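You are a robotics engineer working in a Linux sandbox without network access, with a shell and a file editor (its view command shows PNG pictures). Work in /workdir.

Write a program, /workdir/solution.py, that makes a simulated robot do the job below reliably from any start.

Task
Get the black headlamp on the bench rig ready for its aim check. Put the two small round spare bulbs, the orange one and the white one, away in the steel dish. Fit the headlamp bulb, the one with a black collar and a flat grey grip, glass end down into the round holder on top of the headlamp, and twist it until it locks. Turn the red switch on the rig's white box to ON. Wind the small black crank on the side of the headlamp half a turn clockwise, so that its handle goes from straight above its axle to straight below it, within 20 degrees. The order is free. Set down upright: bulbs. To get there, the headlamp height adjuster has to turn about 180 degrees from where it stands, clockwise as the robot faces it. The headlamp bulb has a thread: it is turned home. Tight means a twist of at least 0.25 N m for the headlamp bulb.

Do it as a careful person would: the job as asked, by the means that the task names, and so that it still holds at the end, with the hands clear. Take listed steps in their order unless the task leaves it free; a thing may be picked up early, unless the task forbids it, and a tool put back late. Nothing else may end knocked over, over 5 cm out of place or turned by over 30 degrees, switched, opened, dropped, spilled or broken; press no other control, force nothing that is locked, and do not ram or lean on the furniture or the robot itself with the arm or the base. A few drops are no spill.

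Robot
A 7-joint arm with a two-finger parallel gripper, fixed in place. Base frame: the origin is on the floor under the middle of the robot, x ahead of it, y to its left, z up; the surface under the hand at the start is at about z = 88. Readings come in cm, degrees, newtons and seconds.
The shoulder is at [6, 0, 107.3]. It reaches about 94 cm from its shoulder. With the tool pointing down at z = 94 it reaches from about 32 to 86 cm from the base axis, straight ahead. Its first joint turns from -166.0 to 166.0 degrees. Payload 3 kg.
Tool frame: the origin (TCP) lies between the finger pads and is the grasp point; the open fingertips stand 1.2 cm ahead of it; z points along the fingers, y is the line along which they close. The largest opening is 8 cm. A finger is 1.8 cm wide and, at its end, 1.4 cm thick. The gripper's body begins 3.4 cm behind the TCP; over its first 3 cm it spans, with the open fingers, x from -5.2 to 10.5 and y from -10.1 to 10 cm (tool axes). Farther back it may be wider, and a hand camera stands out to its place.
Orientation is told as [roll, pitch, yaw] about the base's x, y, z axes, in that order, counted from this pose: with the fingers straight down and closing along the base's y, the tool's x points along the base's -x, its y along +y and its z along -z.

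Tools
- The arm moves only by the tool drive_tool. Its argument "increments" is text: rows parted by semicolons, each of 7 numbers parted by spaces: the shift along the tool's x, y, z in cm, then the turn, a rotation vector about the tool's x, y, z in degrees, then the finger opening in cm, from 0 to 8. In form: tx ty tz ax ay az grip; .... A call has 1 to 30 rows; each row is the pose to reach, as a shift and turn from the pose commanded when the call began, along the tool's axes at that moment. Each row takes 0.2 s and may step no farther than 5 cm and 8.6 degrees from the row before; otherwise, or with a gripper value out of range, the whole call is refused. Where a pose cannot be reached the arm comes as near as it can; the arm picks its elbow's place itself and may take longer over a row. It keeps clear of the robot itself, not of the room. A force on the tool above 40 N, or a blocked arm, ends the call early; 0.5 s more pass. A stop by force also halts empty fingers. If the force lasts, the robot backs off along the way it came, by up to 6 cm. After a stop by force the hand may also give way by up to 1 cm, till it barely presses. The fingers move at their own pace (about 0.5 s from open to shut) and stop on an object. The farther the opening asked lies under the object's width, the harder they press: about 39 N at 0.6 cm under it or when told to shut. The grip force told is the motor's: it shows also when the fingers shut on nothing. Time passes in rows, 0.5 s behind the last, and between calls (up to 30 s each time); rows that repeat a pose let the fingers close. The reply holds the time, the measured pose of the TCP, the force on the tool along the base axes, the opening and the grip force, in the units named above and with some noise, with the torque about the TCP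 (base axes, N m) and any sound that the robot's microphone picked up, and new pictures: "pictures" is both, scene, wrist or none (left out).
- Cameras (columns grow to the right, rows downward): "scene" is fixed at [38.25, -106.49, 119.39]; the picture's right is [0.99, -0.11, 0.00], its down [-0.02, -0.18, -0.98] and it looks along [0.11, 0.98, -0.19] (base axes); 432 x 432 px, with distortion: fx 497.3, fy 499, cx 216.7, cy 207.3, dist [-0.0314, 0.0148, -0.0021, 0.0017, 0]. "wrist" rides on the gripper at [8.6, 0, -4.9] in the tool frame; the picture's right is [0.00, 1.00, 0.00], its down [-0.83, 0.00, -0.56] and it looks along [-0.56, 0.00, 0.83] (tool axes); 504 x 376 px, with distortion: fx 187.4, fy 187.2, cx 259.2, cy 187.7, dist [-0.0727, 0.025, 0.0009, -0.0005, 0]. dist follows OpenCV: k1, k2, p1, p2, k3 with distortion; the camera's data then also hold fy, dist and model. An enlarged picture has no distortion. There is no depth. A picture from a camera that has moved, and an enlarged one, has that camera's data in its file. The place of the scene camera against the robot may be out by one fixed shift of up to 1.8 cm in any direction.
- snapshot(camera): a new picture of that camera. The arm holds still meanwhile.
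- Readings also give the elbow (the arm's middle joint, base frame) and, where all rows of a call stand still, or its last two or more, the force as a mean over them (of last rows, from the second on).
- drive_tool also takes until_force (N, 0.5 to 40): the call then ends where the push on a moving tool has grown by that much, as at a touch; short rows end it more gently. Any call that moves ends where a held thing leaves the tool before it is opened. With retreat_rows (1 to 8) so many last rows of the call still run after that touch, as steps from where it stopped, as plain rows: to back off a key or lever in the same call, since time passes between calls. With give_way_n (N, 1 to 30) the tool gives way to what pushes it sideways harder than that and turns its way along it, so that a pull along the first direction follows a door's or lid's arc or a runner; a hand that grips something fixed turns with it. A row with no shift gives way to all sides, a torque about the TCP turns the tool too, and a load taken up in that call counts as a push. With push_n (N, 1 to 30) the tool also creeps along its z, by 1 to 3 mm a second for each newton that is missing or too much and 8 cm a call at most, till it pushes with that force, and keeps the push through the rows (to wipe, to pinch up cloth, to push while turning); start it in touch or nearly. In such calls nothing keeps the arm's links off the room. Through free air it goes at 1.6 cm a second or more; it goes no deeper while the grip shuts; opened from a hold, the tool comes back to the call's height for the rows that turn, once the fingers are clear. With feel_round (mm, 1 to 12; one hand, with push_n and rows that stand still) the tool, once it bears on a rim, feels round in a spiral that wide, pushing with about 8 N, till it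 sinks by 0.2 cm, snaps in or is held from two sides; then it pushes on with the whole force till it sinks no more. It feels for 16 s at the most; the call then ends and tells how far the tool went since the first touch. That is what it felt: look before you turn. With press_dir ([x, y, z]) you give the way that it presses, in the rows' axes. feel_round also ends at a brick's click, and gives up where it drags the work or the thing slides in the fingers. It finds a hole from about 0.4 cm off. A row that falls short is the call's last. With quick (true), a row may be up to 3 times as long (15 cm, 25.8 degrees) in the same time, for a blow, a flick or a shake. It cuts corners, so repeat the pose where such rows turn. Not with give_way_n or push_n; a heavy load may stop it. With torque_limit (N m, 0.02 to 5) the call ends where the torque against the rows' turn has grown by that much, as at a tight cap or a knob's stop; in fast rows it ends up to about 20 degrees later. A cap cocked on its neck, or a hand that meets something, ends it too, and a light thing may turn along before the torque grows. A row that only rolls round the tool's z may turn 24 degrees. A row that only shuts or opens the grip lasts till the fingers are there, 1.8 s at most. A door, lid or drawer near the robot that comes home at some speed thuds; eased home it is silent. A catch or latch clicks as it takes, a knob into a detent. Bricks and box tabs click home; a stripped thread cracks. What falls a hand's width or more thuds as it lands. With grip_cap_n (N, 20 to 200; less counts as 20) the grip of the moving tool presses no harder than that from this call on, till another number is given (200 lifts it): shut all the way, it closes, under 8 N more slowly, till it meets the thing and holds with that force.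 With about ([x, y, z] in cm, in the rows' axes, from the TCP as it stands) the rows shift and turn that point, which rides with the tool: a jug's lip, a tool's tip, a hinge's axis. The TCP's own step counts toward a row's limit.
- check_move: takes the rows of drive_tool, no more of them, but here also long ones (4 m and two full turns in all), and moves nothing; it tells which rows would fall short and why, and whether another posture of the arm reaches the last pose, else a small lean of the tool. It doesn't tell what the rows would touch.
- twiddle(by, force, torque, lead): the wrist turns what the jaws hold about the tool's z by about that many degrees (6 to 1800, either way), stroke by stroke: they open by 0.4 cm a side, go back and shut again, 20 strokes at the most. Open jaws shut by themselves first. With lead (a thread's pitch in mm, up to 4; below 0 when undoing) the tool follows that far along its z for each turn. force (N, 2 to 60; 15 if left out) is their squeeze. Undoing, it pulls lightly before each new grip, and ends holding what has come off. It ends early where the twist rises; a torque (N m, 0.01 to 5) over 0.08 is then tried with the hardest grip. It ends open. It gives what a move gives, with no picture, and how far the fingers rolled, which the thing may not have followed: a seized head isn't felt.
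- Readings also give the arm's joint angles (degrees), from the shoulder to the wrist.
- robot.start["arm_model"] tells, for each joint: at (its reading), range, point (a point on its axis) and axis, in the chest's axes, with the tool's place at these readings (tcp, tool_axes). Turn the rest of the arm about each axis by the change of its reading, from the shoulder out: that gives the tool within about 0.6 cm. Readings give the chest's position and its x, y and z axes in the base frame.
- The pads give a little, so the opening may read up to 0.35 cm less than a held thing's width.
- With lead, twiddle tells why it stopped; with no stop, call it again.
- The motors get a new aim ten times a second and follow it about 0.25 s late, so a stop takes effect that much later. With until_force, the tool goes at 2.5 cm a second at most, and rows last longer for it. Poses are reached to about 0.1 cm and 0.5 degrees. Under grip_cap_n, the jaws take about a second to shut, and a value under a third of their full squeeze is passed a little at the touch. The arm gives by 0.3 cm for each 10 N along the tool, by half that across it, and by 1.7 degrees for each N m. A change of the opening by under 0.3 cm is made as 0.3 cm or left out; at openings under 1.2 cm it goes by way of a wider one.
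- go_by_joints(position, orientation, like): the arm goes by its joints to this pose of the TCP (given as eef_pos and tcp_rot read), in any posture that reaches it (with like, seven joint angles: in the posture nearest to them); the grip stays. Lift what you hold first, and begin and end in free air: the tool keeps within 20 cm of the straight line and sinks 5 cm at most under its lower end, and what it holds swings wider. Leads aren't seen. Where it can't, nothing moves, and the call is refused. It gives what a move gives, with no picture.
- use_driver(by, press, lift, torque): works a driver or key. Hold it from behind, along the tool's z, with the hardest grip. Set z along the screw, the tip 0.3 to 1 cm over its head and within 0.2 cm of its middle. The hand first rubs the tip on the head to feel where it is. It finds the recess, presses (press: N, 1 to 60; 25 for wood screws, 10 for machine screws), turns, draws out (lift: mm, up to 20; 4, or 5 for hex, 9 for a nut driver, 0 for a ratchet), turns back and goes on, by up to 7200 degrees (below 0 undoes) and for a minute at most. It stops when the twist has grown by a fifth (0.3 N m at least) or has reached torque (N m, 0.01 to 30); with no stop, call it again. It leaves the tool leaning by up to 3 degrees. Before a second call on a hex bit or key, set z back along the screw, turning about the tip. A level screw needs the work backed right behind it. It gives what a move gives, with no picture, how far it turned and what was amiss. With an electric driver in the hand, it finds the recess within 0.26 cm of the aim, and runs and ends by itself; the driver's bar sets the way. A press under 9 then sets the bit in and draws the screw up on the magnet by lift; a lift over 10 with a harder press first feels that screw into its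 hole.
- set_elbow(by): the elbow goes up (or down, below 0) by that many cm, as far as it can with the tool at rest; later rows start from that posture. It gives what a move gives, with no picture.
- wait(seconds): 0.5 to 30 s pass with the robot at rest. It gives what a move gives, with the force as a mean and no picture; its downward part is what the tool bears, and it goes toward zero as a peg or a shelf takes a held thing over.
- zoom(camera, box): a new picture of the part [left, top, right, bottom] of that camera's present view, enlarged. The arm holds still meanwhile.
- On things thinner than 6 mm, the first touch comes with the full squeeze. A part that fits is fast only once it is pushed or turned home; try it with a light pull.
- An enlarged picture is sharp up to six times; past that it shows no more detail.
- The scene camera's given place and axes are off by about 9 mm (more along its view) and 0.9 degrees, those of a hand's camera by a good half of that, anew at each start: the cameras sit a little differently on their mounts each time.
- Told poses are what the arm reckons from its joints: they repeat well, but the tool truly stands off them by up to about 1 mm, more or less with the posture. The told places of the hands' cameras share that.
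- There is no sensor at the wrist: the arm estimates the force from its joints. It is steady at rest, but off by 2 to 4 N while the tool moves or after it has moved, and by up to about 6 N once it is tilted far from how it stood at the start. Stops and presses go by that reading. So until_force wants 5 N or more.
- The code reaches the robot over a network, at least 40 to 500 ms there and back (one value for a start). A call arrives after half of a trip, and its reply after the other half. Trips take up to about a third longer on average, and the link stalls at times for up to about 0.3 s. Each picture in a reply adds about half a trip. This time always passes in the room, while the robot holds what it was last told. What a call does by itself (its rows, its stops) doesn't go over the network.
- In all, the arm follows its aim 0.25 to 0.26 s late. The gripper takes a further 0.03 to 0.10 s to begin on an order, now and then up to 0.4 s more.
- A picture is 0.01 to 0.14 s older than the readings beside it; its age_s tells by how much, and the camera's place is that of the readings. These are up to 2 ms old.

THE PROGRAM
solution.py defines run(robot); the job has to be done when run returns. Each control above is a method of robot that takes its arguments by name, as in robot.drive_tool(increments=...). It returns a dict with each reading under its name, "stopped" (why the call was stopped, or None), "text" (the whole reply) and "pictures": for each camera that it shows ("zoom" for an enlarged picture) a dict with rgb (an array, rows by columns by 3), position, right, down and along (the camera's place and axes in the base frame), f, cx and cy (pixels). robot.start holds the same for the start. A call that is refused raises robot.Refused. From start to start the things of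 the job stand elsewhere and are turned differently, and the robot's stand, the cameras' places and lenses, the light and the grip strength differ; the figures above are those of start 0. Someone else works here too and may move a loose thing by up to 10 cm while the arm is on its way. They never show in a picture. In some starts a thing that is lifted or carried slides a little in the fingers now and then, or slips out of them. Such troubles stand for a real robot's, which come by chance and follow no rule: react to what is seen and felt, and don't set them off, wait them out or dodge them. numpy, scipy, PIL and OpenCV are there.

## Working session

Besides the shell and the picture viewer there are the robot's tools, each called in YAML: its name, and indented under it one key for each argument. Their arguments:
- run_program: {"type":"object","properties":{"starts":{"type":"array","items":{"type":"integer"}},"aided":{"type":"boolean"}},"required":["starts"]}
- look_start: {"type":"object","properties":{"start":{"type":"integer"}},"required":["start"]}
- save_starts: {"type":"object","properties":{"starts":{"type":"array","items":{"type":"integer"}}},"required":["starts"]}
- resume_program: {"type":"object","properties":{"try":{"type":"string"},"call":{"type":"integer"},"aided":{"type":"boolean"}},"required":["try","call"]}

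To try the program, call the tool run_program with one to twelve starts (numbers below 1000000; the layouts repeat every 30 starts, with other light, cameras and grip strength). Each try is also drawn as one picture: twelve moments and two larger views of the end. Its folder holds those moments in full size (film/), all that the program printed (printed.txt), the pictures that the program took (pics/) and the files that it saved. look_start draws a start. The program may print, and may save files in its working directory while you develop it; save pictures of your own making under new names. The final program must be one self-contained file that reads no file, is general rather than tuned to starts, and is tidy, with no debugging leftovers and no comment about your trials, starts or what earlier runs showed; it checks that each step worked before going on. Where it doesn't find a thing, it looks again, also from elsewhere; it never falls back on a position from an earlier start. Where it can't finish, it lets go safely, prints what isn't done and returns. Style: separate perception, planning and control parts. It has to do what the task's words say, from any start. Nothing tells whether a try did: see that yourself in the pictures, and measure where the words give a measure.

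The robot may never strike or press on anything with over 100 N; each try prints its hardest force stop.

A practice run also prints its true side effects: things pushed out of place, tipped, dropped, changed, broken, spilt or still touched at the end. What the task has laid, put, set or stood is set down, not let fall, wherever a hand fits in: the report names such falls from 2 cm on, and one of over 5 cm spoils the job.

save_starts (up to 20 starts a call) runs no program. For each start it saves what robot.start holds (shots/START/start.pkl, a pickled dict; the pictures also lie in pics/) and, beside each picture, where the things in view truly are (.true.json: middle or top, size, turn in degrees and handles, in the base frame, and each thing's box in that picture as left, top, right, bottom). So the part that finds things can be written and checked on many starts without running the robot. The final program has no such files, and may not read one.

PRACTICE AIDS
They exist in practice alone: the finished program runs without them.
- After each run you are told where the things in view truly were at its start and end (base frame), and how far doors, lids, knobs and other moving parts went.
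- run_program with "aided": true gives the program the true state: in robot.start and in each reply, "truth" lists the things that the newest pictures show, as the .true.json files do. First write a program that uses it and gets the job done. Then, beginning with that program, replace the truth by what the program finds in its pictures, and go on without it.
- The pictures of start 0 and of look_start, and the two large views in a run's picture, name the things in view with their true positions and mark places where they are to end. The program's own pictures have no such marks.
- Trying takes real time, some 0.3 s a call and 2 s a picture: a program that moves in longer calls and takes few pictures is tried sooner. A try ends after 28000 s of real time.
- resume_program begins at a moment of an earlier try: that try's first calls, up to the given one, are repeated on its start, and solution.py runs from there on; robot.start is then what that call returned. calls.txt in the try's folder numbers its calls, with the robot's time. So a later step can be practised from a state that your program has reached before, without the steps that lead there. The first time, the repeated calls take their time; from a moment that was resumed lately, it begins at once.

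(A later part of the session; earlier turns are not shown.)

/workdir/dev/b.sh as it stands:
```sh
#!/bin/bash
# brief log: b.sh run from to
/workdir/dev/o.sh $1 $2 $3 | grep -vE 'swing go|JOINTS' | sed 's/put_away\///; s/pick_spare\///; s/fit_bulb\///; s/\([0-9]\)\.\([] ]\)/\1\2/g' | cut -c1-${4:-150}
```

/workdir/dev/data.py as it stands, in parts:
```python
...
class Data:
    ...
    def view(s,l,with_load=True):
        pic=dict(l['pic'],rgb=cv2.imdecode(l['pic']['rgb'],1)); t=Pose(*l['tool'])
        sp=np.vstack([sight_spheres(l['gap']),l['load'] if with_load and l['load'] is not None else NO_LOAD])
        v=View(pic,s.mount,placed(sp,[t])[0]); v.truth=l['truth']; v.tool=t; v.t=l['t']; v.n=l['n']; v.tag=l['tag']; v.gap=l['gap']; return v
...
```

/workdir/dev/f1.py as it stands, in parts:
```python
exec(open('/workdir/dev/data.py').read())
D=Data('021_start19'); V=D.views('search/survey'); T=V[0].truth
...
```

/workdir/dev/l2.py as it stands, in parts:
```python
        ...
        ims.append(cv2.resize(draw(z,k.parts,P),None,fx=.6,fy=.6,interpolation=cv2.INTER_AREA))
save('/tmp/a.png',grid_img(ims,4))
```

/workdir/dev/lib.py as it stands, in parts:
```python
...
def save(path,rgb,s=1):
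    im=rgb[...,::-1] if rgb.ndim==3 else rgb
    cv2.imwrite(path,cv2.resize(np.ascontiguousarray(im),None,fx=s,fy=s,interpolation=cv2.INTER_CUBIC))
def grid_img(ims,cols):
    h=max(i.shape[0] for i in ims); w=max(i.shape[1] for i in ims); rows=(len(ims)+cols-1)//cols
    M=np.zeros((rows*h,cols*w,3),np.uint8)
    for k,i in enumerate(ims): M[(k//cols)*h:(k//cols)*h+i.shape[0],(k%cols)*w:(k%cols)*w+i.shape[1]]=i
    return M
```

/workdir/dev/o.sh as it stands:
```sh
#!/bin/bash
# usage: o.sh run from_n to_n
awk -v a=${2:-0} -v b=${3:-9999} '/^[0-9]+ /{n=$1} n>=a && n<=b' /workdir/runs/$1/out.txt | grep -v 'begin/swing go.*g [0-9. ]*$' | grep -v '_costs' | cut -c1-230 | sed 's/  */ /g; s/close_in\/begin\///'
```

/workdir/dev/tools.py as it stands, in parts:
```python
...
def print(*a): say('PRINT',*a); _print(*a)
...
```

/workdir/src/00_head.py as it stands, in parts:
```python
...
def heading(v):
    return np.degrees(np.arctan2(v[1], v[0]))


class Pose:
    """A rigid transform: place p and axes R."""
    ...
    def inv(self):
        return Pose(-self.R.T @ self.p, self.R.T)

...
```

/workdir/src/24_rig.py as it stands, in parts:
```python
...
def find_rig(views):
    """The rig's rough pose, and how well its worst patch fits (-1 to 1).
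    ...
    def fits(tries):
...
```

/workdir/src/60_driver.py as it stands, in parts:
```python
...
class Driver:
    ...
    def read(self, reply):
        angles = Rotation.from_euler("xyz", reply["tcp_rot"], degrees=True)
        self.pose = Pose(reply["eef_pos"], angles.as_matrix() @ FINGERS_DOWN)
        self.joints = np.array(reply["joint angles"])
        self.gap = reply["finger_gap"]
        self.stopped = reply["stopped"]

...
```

run_program:
  starts: [60,62,69,71,73,75,77,81,86,88]
  aided: true

```text
start 60: the program ran to its end; ended at 320 s after 201 calls; force stops 0; side effects: none; picture: runs/025_start60/film.png
truly, at the start (base frame, cm): indicator bulb middle [35.2, 2.7, 89.2], turned 111.0 degrees; steel parts dish middle [48.9, -34.2, 90.1], turned -159.0 degrees; brake light bulb middle [64.3, -1.9, 89.2], turned 85.0 degrees; headlamp bulb holder middle [82.0, -15.0, 106.4], turned 90.0 degrees; headlamp rig switch middle [66.7, -49.0, 96.0], turned to 0.0 degrees (shut 0.0, open 90.0); headlamp height adjuster middle [65.6, -16.0, 101.3], turned to -0.0 degrees (shut 0.0, open 360.0); belt tension knob middle [61.7, 19.0, 106.0], turned to -0.0 degrees (shut 0.0, open 90.0); alternator rig switch middle [61.7, 19.0, 97.0], turned to 0.0 degrees (shut 0.0, open 90.0); alternator load dial middle [61.7, 9.5, 97.0], turned to 0.0 degrees (shut 0.0, open 120.0); rig alternator pulley middle [70.0, 36.0, 99.5], turned to 0.0 degrees (shut 0.0, open 360.0); alternator side of the belt middle [69.5, 41.5, 102.6], turned to -0.0 degrees (shut 0.0, open 13.0); belt guard middle [66.0, 46.7, 102.3], turned to 0.0 degrees (shut 0.0, open 100.0); alternator plug middle [82.0, 36.0, 109.5], turned 90.0 degrees; belt jockey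 roller middle [70.7, 47.0, 100.6], slid to -0.0 (shut 0.0, open 2.5); motor side of the belt middle [69.5, 52.5, 104.5], turned to -0.0 degrees (shut 0.0, open 13.0); alternator lead middle [89.0, 31.3, 110.0]
truly, at the end (base frame, cm): indicator bulb middle [50.6, -37.1, 90.6], turned 118.0 degrees; steel parts dish middle [48.9, -34.2, 90.1], turned -159.0 degrees; brake light bulb middle [47.8, -31.7, 90.6], turned -61.0 degrees; headlamp bulb holder middle [82.0, -15.0, 106.4], turned 90.0 degrees; headlamp rig switch middle [66.7, -49.0, 96.0], turned to 90.0 degrees (shut 0.0, open 90.0); headlamp height adjuster middle [65.6, -16.0, 96.7], turned to 180.6 degrees (shut 0.0, open 360.0); headlamp bulb middle [82.0, -15.0, 108.4], turned 137.0 degrees; headlamp reflector middle [79.3, -24.4, 99.0], turned to 0.2 degrees (shut 0.0, open 360.0)
truly, parts that move: headlamp rig switch turns from 0 (shut) to 90 (open) degrees: 0 at the start, 0 to 90 on the way, 90 at the end; headlamp height adjuster turns from 0 (shut) to 360 (open) degrees: -0 at the start, -1.2 to 180.6 on the way, 180.6 at the end; belt tension knob turns from 0 (shut) to 90 (open) degrees: -0 at the start, -0 to -0 on the way, -0 at the end; alternator rig switch turns from 0 (shut) to 90 (open) degrees: 0 at the start, 0 to 0 on the way, 0 at the end; alternator load dial turns from 0 (shut) to 120 (open) degrees: 0 at the start, 0 to 0 on the way, 0 at the end; rig alternator pulley turns from 0 (shut) to 360 (open) degrees: 0 at the start, 0 to 0 on the way, 0 at the end; alternator side of the belt turns from 0 (shut) to 13 (open) degrees: -0 at the start, -0 to -0 on the way, -0 at the end; belt guard turns from 0 (shut) to 100 (open) degrees: 0 at the start, 0 to 0 on the way,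 0 at the end
The headlamp is ready for its aim check.
tilts {'o': 0, 'w': 0, 'd': 0, 'h': 0}

start 62: the program ran to its end; ended at 876 s after 519 calls; force stops 0; side effects: none; picture: runs/025_start62/film.png
truly, at the start (base frame, cm): indicator bulb middle [35.1, 29.5, 89.2], turned -44.0 degrees; steel parts dish middle [53.6, 14.4, 90.1], turned 167.0 degrees; brake light bulb middle [15.6, 45.7, 89.2], turned 135.0 degrees; headlamp bulb holder middle [61.5, 54.4, 106.4], turned 135.0 degrees; headlamp rig switch middle [74.7, 19.6, 96.0], turned to 0.0 degrees (shut 0.0, open 90.0); headlamp height adjuster middle [50.6, 42.1, 101.3], turned to -0.0 degrees (shut 0.0, open 360.0); belt tension knob middle [23.1, 64.1, 106.0], turned to -0.0 degrees (shut 0.0, open 90.0); alternator load dial middle [29.8, 57.4, 97.0], turned to 0.0 degrees (shut 0.0, open 120.0); alternator rig switch middle [23.1, 64.1, 97.0], turned to 0.0 degrees (shut 0.0, open 90.0); headlamp bulb middle [42.4, 28.3, 91.1], turned -45.0 degrees
truly, at the end (base frame, cm): indicator bulb middle [50.6, 14.4, 90.6], turned -1.0 degrees; steel parts dish middle [53.6, 14.4, 90.1], turned 167.0 degrees; brake light bulb middle [56.8, 14.3, 90.6], turned 179.0 degrees; headlamp bulb holder middle [61.5, 54.4, 106.4], turned 135.0 degrees; headlamp rig switch middle [74.7, 19.6, 96.0], turned to 90.0 degrees (shut 0.0, open 90.0); headlamp height adjuster middle [50.6, 42.1, 96.7], turned to 179.7 degrees (shut 0.0, open 360.0); headlamp bulb middle [61.5, 54.4, 108.4], turned 5.0 degrees; headlamp reflector middle [66.2, 45.9, 99.0], turned to 0.2 degrees (shut 0.0, open 360.0)
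truly, parts that move: headlamp rig switch turns from 0 (shut) to 90 (open) degrees: 0 at the start, 0 to 90 on the way, 90 at the end; headlamp height adjuster turns from 0 (shut) to 360 (open) degrees: -0 at the start, -0.1 to 179.7 on the way, 179.7 at the end; belt tension knob turns from 0 (shut) to 90 (open) degrees: -0 at the start, -0 to -0 on the way, -0 at the end; alternator load dial turns from 0 (shut) to 120 (open) degrees: 0 at the start, 0 to 0 on the way, 0 at the end; alternator rig switch turns from 0 (shut) to 90 (open) degrees: 0 at the start, 0 to 0 on the way, 0 at the end; headlamp reflector turns from 0 (shut) to 360 (open) degrees: -0 at the start, -0 to 0.2 on the way, 0.2 at the end; battery load tester load 10 s button slides from 0 (shut) to 6 (open) mm: -0 at the start, -0 to -0 on the way, -0 at the end; rig alternator pulley turns from 0 (shut) to 360 (open) degrees: 0 at the start, 0 to 0 on the way, 0 at the end
Trying to fit the headlamp bulb: the headlamp bulb slipped out of the fingers.
Trying to fit the headlamp bulb: the headlamp bulb slipped out of the fingers.
Trying to fit the headlamp bulb: the headlamp bulb does not stay standing.
Trying to fit the headlamp bulb: the headlamp bulb does not stay standing.
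Trying to fit the headlamp bulb: the fallen bulb slipped out of the fingers.
Trying to fit the headlamp bulb: the headlamp bulb slipped out of the fingers.
The headlamp is ready for its aim check.
tilts {'o': 0, 'w': 0, 'd': 0, 'h': 0}

start 69: the program ran to its end; ended at 26 s after 18 calls; force stops 0; side effects: none; picture: runs/025_start69/film.png
truly, at the start (base frame, cm): indicator bulb middle [16.3, 40.9, 89.2], turned 5.0 degrees; steel parts dish middle [63.0, 17.9, 90.1], turned -66.0 degrees; brake light bulb middle [29.2, 50.1, 89.2], turned -169.0 degrees; headlamp bulb holder middle [65.1, 50.9, 106.4], turned 135.0 degrees; headlamp rig switch middle [78.3, 16.0, 96.0], turned to 0.0 degrees (shut 0.0, open 90.0); headlamp height adjuster middle [54.2, 38.6, 101.3], turned to -0.0 degrees (shut 0.0, open 360.0); headlamp bulb middle [46.0, 24.7, 91.1], turned -45.0 degrees; headlamp reflector middle [69.8, 42.3, 99.0], turned to -0.0 degrees (shut 0.0, open 360.0); alternator load dial middle [33.4, 53.9, 97.0], turned to 0.0 degrees (shut 0.0, open 120.0)
truly, at the end (base frame, cm): indicator bulb middle [16.3, 40.9, 89.2], turned 5.0 degrees; steel parts dish middle [63.0, 17.9, 90.1], turned -66.0 degrees; brake light bulb middle [29.2, 50.1, 89.2], turned -169.0 degrees; headlamp bulb holder middle [65.1, 50.9, 106.4], turned 135.0 degrees; headlamp rig switch middle [78.3, 16.0, 96.0], turned to 0.0 degrees (shut 0.0, open 90.0); headlamp height adjuster middle [54.2, 38.6, 101.3], turned to -0.0 degrees (shut 0.0, open 360.0)
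truly, parts that move: headlamp rig switch turns from 0 (shut) to 90 (open) degrees: 0 at the start, 0 to 0 on the way, 0 at the end; headlamp height adjuster turns from 0 (shut) to 360 (open) degrees: -0 at the start, -0 to -0 on the way, -0 at the end; headlamp reflector turns from 0 (shut) to 360 (open) degrees: -0 at the start, -0 to -0 on the way, -0 at the end; alternator load dial turns from 0 (shut) to 120 (open) degrees: 0 at the start, 0 to 0 on the way, 0 at the end; belt tension knob turns from 0 (shut) to 90 (open) degrees: -0 at the start, -0 to -0 on the way, -0 at the end; alternator rig switch turns from 0 (shut) to 90 (open) degrees: 0 at the start, 0 to 0 on the way, 0 at the end
Nothing is done: the rig was not found.
tilts {'o': 0, 'w': 0, 'd': 0, 'h': 0}

start 71: the program ran to its end; ended at 285 s after 193 calls; force stops 0; side effects: none; picture: runs/025_start71/film.png
truly, at the start (base frame, cm): indicator bulb middle [49.1, 14.7, 89.2], turned -162.0 degrees; steel parts dish middle [68.7, 5.4, 90.1], turned -6.0 degrees; brake light bulb middle [34.8, 44.1, 89.2], turned -47.0 degrees; headlamp bulb holder middle [61.5, 47.4, 106.4], turned 135.0 degrees; headlamp rig switch middle [74.7, 12.5, 96.0], turned to 0.0 degrees (shut 0.0, open 90.0); headlamp height adjuster middle [50.6, 35.1, 101.3], turned to -0.0 degrees (shut 0.0, open 360.0)
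truly, at the end (base frame, cm): indicator bulb middle [66.0, 3.7, 90.6], turned 30.0 degrees; steel parts dish middle [68.7, 5.4, 90.1], turned -6.0 degrees; brake light bulb middle [71.4, 6.8, 90.6], turned -151.0 degrees; headlamp bulb holder middle [61.5, 47.4, 106.4], turned 135.0 degrees; headlamp rig switch middle [74.7, 12.5, 96.0], turned to 90.0 degrees (shut 0.0, open 90.0); headlamp height adjuster middle [50.6, 35.1, 96.7], turned to 179.6 degrees (shut 0.0, open 360.0); headlamp bulb middle [61.5, 47.4, 108.4], turned -175.0 degrees; headlamp reflector middle [66.2, 38.8, 99.0], turned to 0.2 degrees (shut 0.0, open 360.0)
truly, parts that move: headlamp rig switch turns from 0 (shut) to 90 (open) degrees: 0 at the start, 0 to 90 on the way, 90 at the end; headlamp height adjuster turns from 0 (shut) to 360 (open) degrees: -0 at the start, -0 to 179.6 on the way, 179.6 at the end; headlamp reflector turns from 0 (shut) to 360 (open) degrees: -0 at the start, -0 to 0.2 on the way, 0.2 at the end; battery load tester load 10 s button slides from 0 (shut) to 6 (open) mm: -0 at the start, -0 to -0 on the way, -0 at the end; alternator load dial turns from 0 (shut) to 120 (open) degrees: 0 at the start, 0 to 0 on the way, 0 at the end; belt tension knob turns from 0 (shut) to 90 (open) degrees: -0 at the start, -0 to -0 on the way, -0 at the end; alternator rig switch turns from 0 (shut) to 90 (open) degrees: 0 at the start, 0 to 0 on the way, 0 at the end
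The headlamp is ready for its aim check.
tilts {'o': 0, 'w': 0, 'd': 0, 'h': 0}

start 73: the program ran to its end; ended at 276 s after 179 calls; force stops 1, the hardest at 40 N; side effects: none; picture: runs/025_start73/film.png
truly, at the start (base frame, cm): indicator bulb middle [53.2, 17.0, 89.2], turned -96.0 degrees; steel parts dish middle [61.7, 6.1, 90.1], turned 156.0 degrees; brake light bulb middle [32.0, 21.4, 89.2], turned -86.0 degrees; headlamp bulb holder middle [65.1, 43.8, 106.4], turned 135.0 degrees; headlamp rig switch middle [78.3, 9.0, 96.0], turned to 0.0 degrees (shut 0.0, open 90.0); headlamp height adjuster middle [54.2, 31.5, 101.3], turned to -0.0 degrees (shut 0.0, open 360.0)
truly, at the end (base frame, cm): indicator bulb middle [64.6, 6.1, 90.6], turned 178.0 degrees; steel parts dish middle [61.7, 6.1, 90.1], turned 156.0 degrees; brake light bulb middle [58.6, 6.0, 90.6], turned -1.0 degrees; headlamp bulb holder middle [65.1, 43.8, 106.4], turned 135.0 degrees; headlamp rig switch middle [78.3, 9.0, 96.0], turned to 90.0 degrees (shut 0.0, open 90.0); headlamp height adjuster middle [54.1, 31.6, 96.7], turned to 181.1 degrees (shut 0.0, open 360.0); headlamp bulb middle [65.1, 43.8, 108.4], turned -176.0 degrees; headlamp reflector middle [69.8, 35.3, 99.0], turned to 0.2 degrees (shut 0.0, open 360.0)
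truly, parts that move: headlamp rig switch turns from 0 (shut) to 90 (open) degrees: 0 at the start, 0 to 90 on the way, 90 at the end; headlamp height adjuster turns from 0 (shut) to 360 (open) degrees: -0 at the start, -0.5 to 181.1 on the way, 181.1 at the end; headlamp reflector turns from 0 (shut) to 360 (open) degrees: -0 at the start, -0 to 0.2 on the way, 0.2 at the end; battery load tester load 10 s button slides from 0 (shut) to 6 (open) mm: -0 at the start, -0 to -0 on the way, -0 at the end; pulley drawer slides from 0 (shut) to 400 (open) mm: 0 at the start, 0 to 0 on the way, 0 at the end; alternator load dial turns from 0 (shut) to 120 (open) degrees: 0 at the start, 0 to 0 on the way, 0 at the end; belt tension knob turns from 0 (shut) to 90 (open) degrees: -0 at the start, -0 to -0 on the way, -0 at the end; alternator rig switch turns from 0 (shut) to 90 (open) degrees: 0 at the start, 0 to 0 on the way, 0 at the end
The headlamp is ready for its aim check.
tilts {'o': 0, 'w': 0, 'd': 0, 'h': 0}

start 75: the program ran to its end; ended at 318 s after 192 calls; force stops 0; side effects: none; picture: runs/025_start75/film.png
truly, at the start (base frame, cm): indicator bulb middle [27.4, 45.2, 89.2], turned 101.0 degrees; steel parts dish middle [46.3, 49.1, 90.1], turned 93.0 degrees; brake light bulb middle [15.2, 32.3, 89.2], turned -162.0 degrees; headlamp bulb holder middle [15.0, 77.0, 106.4], turned -180.0 degrees; headlamp rig switch middle [49.0, 61.7, 96.0], turned to 0.0 degrees (shut 0.0, open 90.0); headlamp height adjuster middle [16.0, 60.6, 101.3], turned to -0.0 degrees (shut 0.0, open 360.0); headlamp bulb middle [20.0, 45.0, 91.1], turned 0.0 degrees; headlamp reflector middle [24.4, 74.3, 99.0], turned to -0.0 degrees (shut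 0.0, open 360.0)
truly, at the end (base frame, cm): indicator bulb middle [43.1, 48.9, 90.6], turned -1.0 degrees; steel parts dish middle [46.3, 49.1, 90.1], turned 94.0 degrees; brake light bulb middle [49.1, 50.6, 90.6], turned -151.0 degrees; headlamp bulb holder middle [15.0, 77.0, 106.4], turned -180.0 degrees; headlamp rig switch middle [49.0, 61.7, 96.0], turned to 90.0 degrees (shut 0.0, open 90.0); headlamp height adjuster middle [15.9, 60.6, 96.7], turned to 181.6 degrees (shut 0.0, open 360.0); headlamp bulb middle [15.0, 77.0, 108.4], turned -130.0 degrees; headlamp reflector middle [24.4, 74.3, 99.0], turned to 0.2 degrees (shut 0.0, open 360.0)
truly, parts that move: headlamp rig switch turns from 0 (shut) to 90 (open) degrees: 0 at the start, 0 to 90 on the way, 90 at the end; headlamp height adjuster turns from 0 (shut) to 360 (open) degrees: -0 at the start, -0.5 to 181.6 on the way, 181.6 at the end; headlamp reflector turns from 0 (shut) to 360 (open) degrees: -0 at the start, -0 to 0.2 on the way, 0.2 at the end; belt tension knob turns from 0 (shut) to 90 (open) degrees: -0 at the start, -0 to -0 on the way, -0 at the end; alternator load dial turns from 0 (shut) to 120 (open) degrees: 0 at the start, 0 to 0 on the way, 0 at the end; alternator rig switch turns from 0 (shut) to 90 (open) degrees: 0 at the start, 0 to 0 on the way, 0 at the end; battery load tester load 10 s button slides from 0 (shut) to 6 (open) mm: -0 at the start, -0 to -0 on the way, -0 at the end; rig alternator pulley turns from 0 (shut) to 360 (open) degrees: 0 at the start, 0 to 0 on the way, 0 at the end
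The headlamp is ready for its aim check.
tilts {'o': 0, 'w': 0, 'd': 0, 'h': 0}

start 77: the program ran to its end; ended at 328 s after 198 calls; force stops 0; side effects: none; picture: runs/025_start77/film.png
truly, at the start (base frame, cm): indicator bulb middle [49.1, 20.9, 89.2], turned -66.0 degrees; steel parts dish middle [61.2, -21.3, 90.1], turned 163.0 degrees; brake light bulb middle [70.5, 18.9, 89.2], turned -48.0 degrees; headlamp bulb holder middle [87.0, 5.0, 106.4], turned 90.0 degrees; headlamp rig switch middle [71.7, -29.0, 96.0], turned to 0.0 degrees (shut 0.0, open 90.0); headlamp height adjuster middle [70.6, 4.0, 101.3], turned to -0.0 degrees (shut 0.0, open 360.0); belt tension knob middle [66.7, 39.0, 106.0], turned to -0.0 degrees (shut 0.0, open 90.0); alternator load dial middle [66.7, 29.5, 97.0], turned to 0.0 degrees (shut 0.0, open 120.0); alternator rig switch middle [66.7, 39.0, 97.0], turned to 0.0 degrees (shut 0.0, open 90.0)
truly, at the end (base frame, cm): indicator bulb middle [61.2, -18.3, 90.6], turned -91.0 degrees; steel parts dish middle [61.2, -21.3, 90.1], turned 163.0 degrees; brake light bulb middle [61.3, -24.3, 90.6], turned 131.0 degrees; headlamp bulb holder middle [87.0, 5.0, 106.4], turned 90.0 degrees; headlamp rig switch middle [71.7, -29.0, 96.0], turned to 90.0 degrees (shut 0.0, open 90.0); headlamp height adjuster middle [70.6, 4.0, 96.7], turned to 180.6 degrees (shut 0.0, open 360.0); headlamp bulb middle [87.0, 5.0, 108.4], turned 143.0 degrees; headlamp reflector middle [84.3, -4.4, 99.0], turned to 0.2 degrees (shut 0.0, open 360.0)
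truly, parts that move: headlamp rig switch turns from 0 (shut) to 90 (open) degrees: 0 at the start, 0 to 90 on the way, 90 at the end; headlamp height adjuster turns from 0 (shut) to 360 (open) degrees: -0 at the start, -0.2 to 180.6 on the way, 180.6 at the end; belt tension knob turns from 0 (shut) to 90 (open) degrees: -0 at the start, -0 to -0 on the way, -0 at the end; alternator load dial turns from 0 (shut) to 120 (open) degrees: 0 at the start, 0 to 0 on the way, 0 at the end; alternator rig switch turns from 0 (shut) to 90 (open) degrees: 0 at the start, 0 to 0 on the way, 0 at the end; headlamp reflector turns from 0 (shut) to 360 (open) degrees: -0 at the start, -0 to 0.2 on the way, 0.2 at the end; battery load tester load 10 s button slides from 0 (shut) to 6 (open) mm: -0 at the start, -0 to -0 on the way, -0 at the end; pulley drawer slides from 0 (shut) to 400 (open) mm: 0 at the start, 0 to 0 on the way, 0 at the end
The headlamp is ready for its aim check.
tilts {'o': 0, 'w': 0, 'd': 0, 'h': 0}

start 81: the program ran to its end; ended at 311 s after 188 calls; force stops 0; side effects: none; picture: runs/025_start81/film.png
truly, at the start (base frame, cm): indicator bulb middle [42.3, 47.1, 89.2], turned -172.0 degrees; steel parts dish middle [42.8, 13.9, 90.1], turned -162.0 degrees; brake light bulb middle [27.7, 46.7, 89.2], turned 31.0 degrees; headlamp bulb holder middle [58.0, 58.0, 106.4], turned 135.0 degrees; headlamp rig switch middle [71.2, 23.1, 96.0], turned to 0.0 degrees (shut 0.0, open 90.0); headlamp height adjuster middle [47.1, 45.7, 101.3], turned to -0.0 degrees (shut 0.0, open 360.0); headlamp bulb middle [38.9, 31.8, 91.1], turned -45.0 degrees
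truly, at the end (base frame, cm): indicator bulb middle [45.5, 13.4, 90.6], turned 178.0 degrees; steel parts dish middle [42.8, 13.9, 90.1], turned -162.0 degrees; brake light bulb middle [41.5, 15.9, 90.6], turned 75.0 degrees; headlamp bulb holder middle [58.0, 58.0, 106.4], turned 135.0 degrees; headlamp rig switch middle [71.2, 23.1, 96.0], turned to 90.0 degrees (shut 0.0, open 90.0); headlamp height adjuster middle [47.1, 45.7, 96.7], turned to 180.3 degrees (shut 0.0, open 360.0); headlamp bulb middle [58.0, 58.0, 108.4], turned -175.0 degrees; headlamp reflector middle [62.7, 49.4, 99.0], turned to 0.2 degrees (shut 0.0, open 360.0)
truly, parts that move: headlamp rig switch turns from 0 (shut) to 90 (open) degrees: 0 at the start, 0 to 90 on the way, 90 at the end; headlamp height adjuster turns from 0 (shut) to 360 (open) degrees: -0 at the start, -0.5 to 180.3 on the way, 180.3 at the end; headlamp reflector turns from 0 (shut) to 360 (open) degrees: -0 at the start, -0 to 0.2 on the way, 0.2 at the end; battery load tester load 10 s button slides from 0 (shut) to 6 (open) mm: -0 at the start, -0 to -0 on the way, -0 at the end; alternator load dial turns from 0 (shut) to 120 (open) degrees: 0 at the start, 0 to 0 on the way, 0 at the end; belt tension knob turns from 0 (shut) to 90 (open) degrees: -0 at the start, -0 to -0 on the way, -0 at the end; alternator rig switch turns from 0 (shut) to 90 (open) degrees: 0 at the start, 0 to 0 on the way, 0 at the end; rig alternator pulley turns from 0 (shut) to 360 (open) degrees: 0 at the start, 0 to 0 on the way, 0 at the end
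The headlamp is ready for its aim check.
tilts {'o': 30, 'w': 0, 'd': 0, 'h': 0}

start 86: the program ran to its end; ended at 321 s after 187 calls; force stops 0; side effects: none; picture: runs/025_start86/film.png
truly, at the start (base frame, cm): indicator bulb middle [27.8, 37.4, 89.2], turned -12.0 degrees; steel parts dish middle [68.0, 7.5, 90.1], turned -63.0 degrees; brake light bulb middle [32.6, 29.1, 89.2], turned 175.0 degrees; headlamp bulb holder middle [65.1, 43.8, 106.4], turned 135.0 degrees; headlamp rig switch middle [78.3, 9.0, 96.0], turned to 0.0 degrees (shut 0.0, open 90.0); headlamp height adjuster middle [54.2, 31.5, 101.3], turned to -0.0 degrees (shut 0.0, open 360.0); belt tension knob middle [26.7, 53.5, 106.0], turned to -0.0 degrees (shut 0.0, open 90.0); alternator load dial middle [33.4, 46.8, 97.0], turned to 0.0 degrees (shut 0.0, open 120.0); headlamp bulb middle [46.0, 17.7, 91.1], turned -45.0 degrees; headlamp reflector middle [69.8, 35.3, 99.0], turned to -0.0 degrees (shut 0.0, open 360.0)
truly, at the end (base frame, cm): indicator bulb middle [65.2, 5.8, 90.6], turned 33.0 degrees; steel parts dish middle [68.0, 7.5, 90.1], turned -63.0 degrees; brake light bulb middle [70.2, 8.9, 90.6], turned -151.0 degrees; headlamp bulb holder middle [65.1, 43.8, 106.4], turned 135.0 degrees; headlamp rig switch middle [78.3, 9.0, 96.0], turned to 90.0 degrees (shut 0.0, open 90.0); headlamp height adjuster middle [54.1, 31.6, 96.7], turned to 180.6 degrees (shut 0.0, open 360.0); headlamp bulb middle [65.1, 43.8, 108.4], turned -175.0 degrees; headlamp reflector middle [69.8, 35.3, 99.0], turned to 0.2 degrees (shut 0.0, open 360.0)
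truly, parts that move: headlamp rig switch turns from 0 (shut) to 90 (open) degrees: 0 at the start, 0 to 90 on the way, 90 at the end; headlamp height adjuster turns from 0 (shut) to 360 (open) degrees: -0 at the start, -0.3 to 180.6 on the way, 180.6 at the end; belt tension knob turns from 0 (shut) to 90 (open) degrees: -0 at the start, -0 to -0 on the way, -0 at the end; alternator load dial turns from 0 (shut) to 120 (open) degrees: 0 at the start, 0 to 0 on the way, 0 at the end; headlamp reflector turns from 0 (shut) to 360 (open) degrees: -0 at the start, -0 to 0.2 on the way, 0.2 at the end; battery load tester load 10 s button slides from 0 (shut) to 6 (open) mm: -0 at the start, -0 to -0 on the way, -0 at the end; pulley drawer slides from 0 (shut) to 400 (open) mm: 0 at the start, 0 to 0 on the way, 0 at the end; alternator rig switch turns from 0 (shut) to 90 (open) degrees: 0 at the start, 0 to 0 on the way, 0 at the end
The headlamp is ready for its aim check.
tilts {'o': 0, 'w': 0, 'd': 0, 'h': 0}

start 88: the program ran to its end; ended at 365 s after 213 calls; force stops 0; side effects: none; picture: runs/025_start88/film.png
truly, at the start (base frame, cm): indicator bulb middle [30.2, 54.0, 89.2], turned 5.0 degrees; steel parts dish middle [50.5, 30.0, 90.1], turned -102.0 degrees; brake light bulb middle [12.0, 39.5, 89.2], turned 24.0 degrees; headlamp bulb holder middle [43.8, 72.1, 106.4], turned 135.0 degrees; headlamp rig switch middle [57.1, 37.3, 96.0], turned to 0.0 degrees (shut 0.0, open 90.0); headlamp height adjuster middle [32.9, 59.8, 101.3], turned to -0.0 degrees (shut 0.0, open 360.0); belt tension knob middle [5.5, 81.8, 106.0], turned to -0.0 degrees (shut 0.0, open 90.0); alternator load dial middle [12.2, 75.1, 97.0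], turned to 0.0 degrees (shut 0.0, open 120.0)
truly, at the end (base frame, cm): indicator bulb middle [47.4, 29.9, 90.6], turned -1.0 degrees; steel parts dish middle [50.5, 30.0, 90.1], turned -101.0 degrees; brake light bulb middle [52.9, 31.5, 90.6], turned -152.0 degrees; headlamp bulb holder middle [43.8, 72.1, 106.4], turned 135.0 degrees; headlamp rig switch middle [57.1, 37.3, 96.0], turned to 90.0 degrees (shut 0.0, open 90.0); headlamp height adjuster middle [32.9, 59.8, 96.7], turned to 180.5 degrees (shut 0.0, open 360.0); headlamp bulb middle [43.8, 72.1, 108.4], turned -166.0 degrees; headlamp reflector middle [48.6, 63.5, 99.0], turned to 0.2 degrees (shut 0.0, open 360.0)
truly, parts that move: headlamp rig switch turns from 0 (shut) to 90 (open) degrees: 0 at the start, 0 to 90 on the way, 90 at the end; headlamp height adjuster turns from 0 (shut) to 360 (open) degrees: -0 at the start, -0.8 to 180.5 on the way, 180.5 at the end; belt tension knob turns from 0 (shut) to 90 (open) degrees: -0 at the start, -0 to -0 on the way, -0 at the end; alternator load dial turns from 0 (shut) to 120 (open) degrees: 0 at the start, 0 to 0 on the way, 0 at the end; headlamp reflector turns from 0 (shut) to 360 (open) degrees: -0 at the start, -0 to 0.2 on the way, 0.2 at the end; pulley drawer slides from 0 (shut) to 400 (open) mm: 0 at the start, 0 to 0 on the way, 0 at the end; alternator rig switch turns from 0 (shut) to 90 (open) degrees: 0 at the start, 0 to 0 on the way, 0 at the end; rig alternator pulley turns from 0 (shut) to 360 (open) degrees: 0 at the start, 0 to 0 on the way, 0 at the end
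Trying to put the white bulb away: the fingers missed the white bulb.
The headlamp is ready for its aim check.
tilts {'o': 0, 'w': 0, 'd': 0, 'h': 0}
```

```bash
cd /workdir; cat src/24_rig.py; dev/o.sh 025_start69 0 30 | cut -c1-150; echo; grep -n -i 'force\|stop' runs/025_start73/out.txt | cut -c1-260 | head
```

```text
# ---- The rig ---------------------------------------------------------------------------

def box_faces(xs, ys, zs):
    """Points spread over the top, the front and the sides of a box, and their normals."""
    low, high = np.transpose([xs, ys, zs])
    shares = np.linspace(0.1, 0.9, 3)
    faces = [(low + np.insert(pair, axis, end) * (high - low), np.eye(3)[axis] * (2 * end - 1))
             for axis, end in ((0, 0), (1, 0), (1, 1), (2, 1))
             for pair in itertools.product(shares, shares)]
    return np.array(faces).transpose(1, 0, 2)


def rig_paint():
    """Patches of the rig: their tone, its least value, their points and their normals."""
    label = block([LABEL_X], np.add(LABEL_Y, (0.8, -0.8)), np.linspace(*np.add(LABEL_Z, (0.8, -0.8)), 3))
    margin = block([LABEL_X], np.add(LABEL_Y, (-1.4, 1.4)), np.linspace(*LABEL_Z, 3))
    return [("warm", 0.55, label, np.tile(-X, (6, 1))),
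            ("cool", -0.4, margin, np.tile(-X, (6, 1))),
            ("light", -0.3, margin, np.tile(-X, (6, 1))),
            ("red", 0.55, SWITCH_AXLE - np.outer((0.8, 1.6, 2.4), X), np.zeros((3, 3))),
            ("dark", 0.3, *box_faces((-12, 5), (-8.5, 7), (93, 105))),
            ("cool", 0.2, *box_faces((-19, 5), (19.7, 40), (111, 118)))]


def find_rig(views):
    """The rig's rough pose, and how well its worst patch fits (-1 to 1).

    Each red spot is tried as the rig's switch, with the rig facing every way.
    """
    patches = [([np.clip((blur(view.tones[tone], 1.2) - least) / 0.2, -1, 1) for view in views], *shape)
               for tone, least, *shape in rig_paint()]

    def fits(tries):
        turns, rows = from_rotvec(np.outer(tries[:, 2], Z)), []
        for images, points, normals in patches:
            points = np.einsum("mij,nj->mni", turns, points - SWITCH_AXLE * (X + Y))
            points += (tries * (X + Y))[:, None]
            normals = np.einsum("mij,nj->mni", turns, normals)
            total, count = 0, 2
            for view, image in zip(views, images):
                seen = view.shows(points) & (np.sum((view.pose.p - points) * normals, -1) >= 0)
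                total, count = total + np.sum(view.sample(image, points) * seen, 1), count + seen.sum(1)
            rows.append(total / count)
        return np.array(rows)

    spots = [view.on_plane(pixel, SWITCH_AXLE[2]) for view in views for pixel in
             cv2.connectedComponentsWithStats(np.uint8(blur(view.tones["red"], 1.0) > 0.7))[3][1:]]
    guesses = [(*spot[:2], yaw) for spot in spots if np.linalg.norm(spot[:2]) < 120 for yaw in range(0, 360, 6)]
    if not guesses:
        return None, -1.0
    best, _ = climb(lambda tries: fits(tries).sum(0), guesses, (1.2, 1.2, 4.0))
    return upright(best * (X + Y), best[2]) @ Pose(-SWITCH_AXLE * (X + Y)), fits(best[None]).min()

def measure_rig(rough, label_views, holder_views):
    """The rig's pose from close pictures of the switch's label and the holder, or None."""
    label, on_label = fit(label_views, [LABEL], rough @ Pose(SWITCH_AXLE), (0.5, 0.5, 0, 0, 0, 0))
    holder, on_holder = fit(holder_views, HOLDER, rough @ Pose(HOLDER_TOP * Z), (0.7, 0.7, 0.1, 0, 0, 0),
                            (0.4, 0.15, 0.06))
    misfit = np.linalg.norm((label.p - holder.p)[:2]) - np.linalg.norm(SWITCH_AXLE[:2])
    if min(on_label, on_holder) < 0.4 or abs(misfit) > 0.6:
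        return None
    return upright(holder.p * (X + Y), heading(label.p - holder.p) - heading(SWITCH_AXLE))


def axle_angle(views, part, axle, angles):
    """How far a part stands turned about an axle's x, or None if it is at none of the angles."""
    pose, quality = best_fit(fit(views, [part], axle @ Pose(R=turn(X, angle)), (0.08, 0.08, 0.08, 10, 0, 0))
                             for angle in angles)
    way = axle.inv()(pose(part.corners.mean(0)))
    return np.degrees(np.arctan2(-way[1], way[2])) if quality > 0.3 else None

0 0s __init__ st [ 44.31 25.41 129.27] az-0 l0 F [0. 0. 0.] T [0. 0. 0.] g 8.01 0.1
1 2s find_bearings dr [ 41.64 23.86 130.92] az30 l28 F [-0. 1. -1.] T [-0.03 0.03 -0.08] g 8.01 0.0
3 5s find_bearings dr [ 47.25 -8.43 130.95] az-10 l28 F [-1. -0. -1.] T [-0.05 -0.13 -0.08] g 8.01 0.0
5 8s find_bearings dr [ 41.67 23.78 130.97] az30 l28 F [-0. 0. -0.] T [ 0.03 -0.1 -0.17] g 8.01 0.0
7 11s find_bearings dr [ 16.58 45. 131.04] az70 l28 F [-0. -0. -0.] T [ 0.07 -0.22 -0.17] g 8.01 0.1
9 13s find_bearings dr [ 0.01 47.95 131.01] az90 l28 F [ 0. -1. 1.] T [ 0.13 -0.03 -0.11] g 8.01 0.1
11 16s find_bearings dr [ 16.53 45.09 131.03] az70 l28 F [ 0. -1. -1.] T [ 0.05 -0.08 -0.23] g 8.01 0.0
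13 19s find_bearings dr [ 41.58 23.93 131.03] az30 l28 F [-1. -1. 0.] T [ 0.11 -0.22 -0.25] g 8.01 0.1
15 22s find_bearings dr [ 47.19 -8.47 130.96] az-10 l28 F [-1. 0. -1.] T [-0.07 -0.14 -0.15] g 8.01 0.1
17 26s find_bearings dr [ 30.77 -36.89 130.95] az-50 l28 F [ 0. 0. -0.] T [-0.02 -0.12 -0.31] g 8.01 0.0
PRINT Nothing is done: the rig was not found.

58:55 90s fit_bulb/seat_bulb dr [  0.16   0.07 110.86] az50 l19 F [-0. -1.  0.] T [ 0.21 -0.22  0.03] g 1.2 28.7 stopped in row 23: the force on the tool changed by as much as was asked; the commanded pose now lies on the row's line, as far along as the tool g
60:57 93s fit_bulb/seat_bulb dr [ -0.01  -0.15 110.79] az50 l19 F [-0. -0. -2.] T [ 0.22 -0.26 -0.09] g 1.2 27.8 stops so far: 1, the hardest at 40 N stopped in row 3: the force on the tool passed its limit at 40 N (the readings are from after the stop); the c
61:58 94s fit_bulb/twist_bulb dr [ -0.04  -0.1  110.76] az30 l19 F [-1. -2. -2.] T [ 0.12 -0.29 -0.01] g 1.2 28.2 stops so far: 1, the hardest at 40 N
62:59 96s fit_bulb/twist_bulb dr [ -0.05  -0.07 110.76] az10 l19 F [-1. -2. -4.] T [ 0.24 -0.17 -0.06] g 1.2 27.8 stops so far: 1, the hardest at 40 N
63:60 98s fit_bulb/twist_bulb dr [ -0.05  -0.03 110.74] az-10 l19 F [ 2.  1. -4.] T [ 0.16 -0.1   0.  ] g 1.2 28.1 stops so far: 1, the hardest at 40 N
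64:61 99s fit_bulb/twist_bulb dr [ -0.04   0.04 110.73] az-30 l19 F [ 4.  4. -4.] T [-0.11  0.08  0.15] g 1.2 28.1 stops so far: 1, the hardest at 40 N
65:62 100s fit_bulb/twist_bulb dr [ -0.04   0.04 110.72] az-34 l19 F [ 4.  1. -5.] T [-0.07 -0.4   0.29] g 1.2 28.0 stops so far: 1, the hardest at 40 N
66:63 101s fit_bulb/twist_bulb dr [ -0.04   0.05 110.72] az-35 l19 F [ 4.  2. -6.] T [-0.28 -0.45  0.22] g 1.2 27.7 stops so far: 1, the hardest at 40 N
67:64 102s fit_bulb/twist_bulb dr [ -0.04   0.05 110.72] az-37 l19 F [ 5.  2. -4.] T [-0.07 -0.3   0.25] g 1.2 27.8 stops so far: 1, the hardest at 40 N
68:65 103s fit_bulb/twist_bulb dr [ -0.03   0.05 110.72] az-40 l19 F [ 4. -0. -3.] T [-0.03 -0.26  0.27] g 1.2 27.6 stops so far: 1, the hardest at 40 N
```

```bash
cd /workdir; grep -n 'NOTE orange' runs/025_start81/out.txt | cut -c1-160; n=$(grep 'pick_up' runs/025_start81/out.txt | head -1 | cut -d' ' -f1); dev/b.sh 025_start81 $((n)) $((n+40)) 150
```

```text
30:   NOTE orange bulb [-19.81   3.99  89.22] 146 err [0.08 0.06 0.  ] 3 tilt 0 q ['o0.66', 'o0.42']
79:   NOTE orange bulb [-19.66   4.01  89.22] 144 err [-0.03 -0.04  0.  ] 1 tilt 0 q ['o0.60']
95:   NOTE orange bulb [-41.14 -22.01  90.99] 141 err [0.04 0.06 0.87] 8 tilt 30 q ['o0.53']
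187:   NOTE orange bulb [-41.11 -21.99  90.97] 141 err [0.04 0.02 0.85] 7 tilt 30 q ['o0.54']
 NOTE orange bulb [-19.66 4.01 89.22] 144 err [-0.03 -0.04 0 ] 1 tilt 0 q ['o0.60']
73 126s pick_up/take/reach/set_fingers dr [-22.32 5.44 97.91] az-42 l18 F [ 1 0 -0] T [0.04 0.2 0.04] g 3.89 0.1
74 130s pick_up/take/reach dr [-19.83 4.13 89.88] az-44 l18 F [0 2 1] T [-0.05 0.26 -0.03] g 3.89 0.0
75 132s pick_up/take/set_fingers dr [-19.83 4.13 89.86] az-44 l18 F [1 2 1] T [-0.07 0.25 -0.03] g 2.39 16.9
76 135s pick_up/take/back_out dr [-22.11 5.53 97.85] az-44 l18 F [-0 0 -1] T [ 0.04 0.11 -0.05] g 2.39 16.5
 plan ['close_in', 'begin'] c2.1 cl1.2
 NOTE dish [-41.91 -20.56 88 ] -45 err [0.11 0 0 ] -18 tilt 0 q ['d0.49', 'd0.48']
83 146s set_down dr [-40.77 -21.59 91.63] az-53 l9 F [1 2 3] T [-0.04 0.1 0.13] g 2.39 17.1
84 148s set_down dr [-40.78 -21.59 91.62] az-53 l9 F [-0 1 1] T [-0.02 0.22 0.07] g 2.39 17.2
85 149s set_down/release/set_fingers dr [-40.78 -21.59 91.62] az-53 l9 F [-0 1 1] T [-0.01 0.2 0.07] g 3.4 0.2
86 150s set_down dr [-40.79 -21.67 95.44] az-53 l9 F [ 0 2 -0] T [-0.04 0.11 -0.1 ] g 3.4 0.2
 NOTE dish [-41.79 -20.56 88 ] -45 err [ 0 -0.05 0 ] -18 tilt 0 q ['d0.45', 'd0.45', 'd0.44']
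 NOTE orange bulb [-41.14 -22.01 90.99] 141 err [0.04 0.06 0.87] 8 tilt 30 q ['o0.53']
 plan ['close_in', 'begin'] c3.4 cl1.5
 NOTE white bulb [-28.11 12.99 89.22] -13 err [0.1 0.01 0 ] 1 tilt 0 q ['w0.63']
96 162s pick_up/take/reach/set_fingers dr [-28.19 13.02 97.51] az-12 l0 F [0 1 1] T [-0.18 0.08 0.01] g 3.91 0.1
97 166s pick_up/take/reach dr [-28.12 12.96 89.53] az-13 l0 F [1 0 2] T [0.03 0.24 0.05] g 3.91 0.1
98 168s pick_up/take/set_fingers dr [-28.12 12.99 89.52] az-13 l0 F [1 0 1] T [0.03 0.25 0.06] g 2.37 17.0
99 170s pick_up/take/back_out dr [-28.09 12.99 97.56] az-13 l0 F [-1 0 -2] T [ 0.06 0.06 -0.06] g 2.37 16.8
 plan ['close_in', 'begin'] c6.8 cl0.6
 NOTE dish [-41.81 -20.49 88 ] -45 err [ 0.05 -0.11 0 ] -18 tilt 0 q ['d0.45']
105 181s set_down dr [-40.23 -17.62 90.93] az30 l0 F [1 1 6] T [0.03 0.17 0.05] g 2.37 16.9
106 182s set_down dr [-40.23 -17.62 90.93] az30 l0 F [0 0 2] T [0.06 0.18 0.06] g 2.37 17.0
107 183s set_down/release/set_fingers dr [-40.23 -17.62 90.93] az30 l0 F [0 0 2] T [0.06 0.13 0.04] g 3.47 0.0
108 184s set_down dr [-40.26 -17.62 94.62] az30 l0 F [0 1 0] T [-0.16 0.2 -0.18] g 3.47 0.0
```

```bash
cd /workdir; dev/b.sh 025_start73 48 57 200; cat dev/lib.py dev/data.py; ls runs/025_start69/pics | head -30
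```

```text
 held_bulb [0.61, 0.62, 0.63, 0.6, 0.6, 0.6, 0.6] 
 HELD [-0.07 0.09 0.02] [-0 -0.59 -0 ] true-seen [-0.06 0.04 -0.03] tilt 0
52 82s seat_bulb/settle dr [ -0.04 0.06 113.49] az50 l19 F [-1 -0 -2] T [ 0.14 -0.17 -0.14] g 1.2 28.2
53 84s seat_bulb/settle dr [ 0.03 0.13 113.56] az50 l19 F [-2 -1 -2] T [ 0.26 -0.32 -0.21] g 1.2 28.1
54 85s seat_bulb/settle dr [ 0.11 0.07 113.51] az50 l19 F [-1 -2 -1] T [ 0.28 -0.22 -0.14] g 1.2 28.1
55 90s seat_bulb dr [ 0.16 0.07 110.86] az50 l19 F [-0 -1 0] T [ 0.21 -0.22 0.03] g 1.2 28.7 stopped in row 23: the force on the tool changed by as much as was asked; the commanded pose now lies on th
56 92s seat_bulb/check_hold/set_fingers dr [ 0.16 0.07 110.86] az50 l19 F [-0 -1 0] T [ 0.2 -0.24 0.02] g 1.2 28.3
57 93s seat_bulb dr [ -0.01 -0.15 110.79] az50 l19 F [-0 -0 -2] T [ 0.22 -0.26 -0.09] g 1.2 27.8 stops so far: 1, the hardest at 40 N stopped in row 3: the force on the tool passed its limit at 40 N (
import glob,pickle,json,sys,time
for f in sorted(glob.glob('/workdir/src/*.py')): exec(compile(open(f).read(),f,'exec'))
np.set_printoptions(precision=2,suppress=True,linewidth=170)
def true_things(i):
    T={}
    for c in ['scene','wrist']:
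        for t in json.load(open(f'/workdir/shots/{i%30}/pics/000_{c}.true.json'))['things']: T[t['name']]=t
    return T
def true_rig(i):
    h=true_things(i)['headlamp bulb holder']; yaw=h['yaw']-90; R=turn(Z,yaw)
    b=R.T@np.array([*h['centre'][:2],0]); b=np.array([np.round(b[0]),np.round(b[1]),0])
    return Pose(R@b,R)
def start(i): return pickle.load(open(f'/workdir/shots/{i}/start.pkl','rb'))
def save(path,rgb,s=1):
    im=rgb[...,::-1] if rgb.ndim==3 else rgb
    cv2.imwrite(path,cv2.resize(np.ascontiguousarray(im),None,fx=s,fy=s,interpolation=cv2.INTER_CUBIC))
def grid_img(ims,cols):
    h=max(i.shape[0] for i in ims); w=max(i.shape[1] for i in ims); rows=(len(ims)+cols-1)//cols
    M=np.zeros((rows*h,cols*w,3),np.uint8)
    for k,i in enumerate(ims): M[(k//cols)*h:(k//cols)*h+i.shape[0],(k%cols)*w:(k%cols)*w+i.shape[1]]=i
    return M
exec(open('/workdir/dev/lib.py').read())
import os
TN={'orange bulb':'indicator bulb','white bulb':'brake light bulb','dish':'steel parts dish','headlamp bulb':'headlamp bulb'}
def true_pose(n,T):
    t=T[TN[n]]; c=np.array(t['centre']); c[2]=t['foot_top_z'][0]
    if KINDS[n].rest_height: return upright(c+1.2*turn(Z,t['yaw'])@X+1.22*Z,t['yaw'])
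    return upright(c,t['yaw'])
def perr(n,P,T):
    Q=true_pose(n,T); e=Q.inv()@P; return e.p,wrap(heading(e.R[:,0]),360 if KINDS[n].rest_height else 180) if n!='dish' else 0
class Data:
        path=path if path.startswith('/') else '/workdir/runs/'+path
        s.i=int(path.split('start')[-1]); s.L=pickle.load(open(path+'/log.pkl','rb')); s.rig=true_rig(s.i)
        m=s.L[-1]['mount']; s.mount=Pose(*m); s.room=Room(s.rig,np.array([6,0,107.3]))
    def view(s,l,with_load=True):
        pic=dict(l['pic'],rgb=cv2.imdecode(l['pic']['rgb'],1)); t=Pose(*l['tool'])
        sp=np.vstack([sight_spheres(l['gap']),l['load'] if with_load and l['load'] is not None else NO_LOAD])
        v=View(pic,s.mount,placed(sp,[t])[0]); v.truth=l['truth']; v.tool=t; v.t=l['t']; v.n=l['n']; v.tag=l['tag']; v.gap=l['gap']; return v
    def views(s,tag,cam=None,with_load=True):
        return [s.view(l,with_load) for l in s.L if tag in l['tag'] and l['cam']!='scene' and (cam is None or l['cam']==cam)]
    def at(s,n,with_load=True): return s.view([l for l in s.L if l['n']==n and l['cam']!='scene'][0],with_load)
def draw(v,parts,pose,s=1,g=0.75):
    im=cv2.resize(np.clip(255*(v.rgb/255.)**g,0,255).astype(np.uint8),None,fx=s,fy=s,interpolation=cv2.INTER_AREA if s<1 else cv2.INTER_LINEAR)
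    for P,_ in (outline(parts,pose.inv()(v.pose.p)) if pose is not None else []):
        if len(P):
            for uv,ok in zip((v.project(pose(P))+.5)*s-.5,v.shows(pose(P))): cv2.circle(im,tuple(np.round(uv*16).astype(int).tolist()),16,(0,255,0) if ok else (255,0,0),-1,cv2.LINE_AA,4)
    return im
000_scene.json
000_scene.png
000_wrist.json
000_wrist.png
002_wrist.json
002_wrist.png
004_wrist.json
004_wrist.png
007_wrist.json
007_wrist.png
009_wrist.json
009_wrist.png
011_wrist.json
011_wrist.png
014_wrist.json
014_wrist.png
016_wrist.json
016_wrist.png
019_wrist.json
019_wrist.png
021_wrist.json
021_wrist.png
```

```bash
cd /workdir; cat > /tmp/t1.py <<'E'
exec(open('/workdir/dev/data.py').read())
D=Data('025_start69'); D.mount=Pose()
V=[D.view(l) for l in D.L if l['cam']=='wrist']
src=open('/workdir/src/24_rig.py').read().replace("fits(best[None]).min()","fits(best[None])[:,0]")
exec(src)
for k in (4,5,7,10):
    r,q=find_rig(V[:k]); E=D.rig.inv()@r; print(k,E.p,heading(E.R[:,0]),q)
save('/tmp/a.png',grid_img([v.rgb for v in V[:6]],3),0.8)
E
python3 /tmp/t1.py
```

```text
4 [-0.49  0.25  0.  ] 1.909668905863963 [0.35 0.75 0.92 0.61 0.82 0.83]
5 [ 0.37 -0.09  0.  ] 0.5420878259920404 [0.32 0.78 0.92 0.62 0.8  0.75]
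7 [ 0.57 -0.2   0.  ] 0.28464030977487564 [0.31 0.79 0.92 0.62 0.81 0.73]
10 [ 0.55 -0.21  0.  ] 0.3549858065412591 [0.28 0.77 0.94 0.65 0.83 0.74]
```

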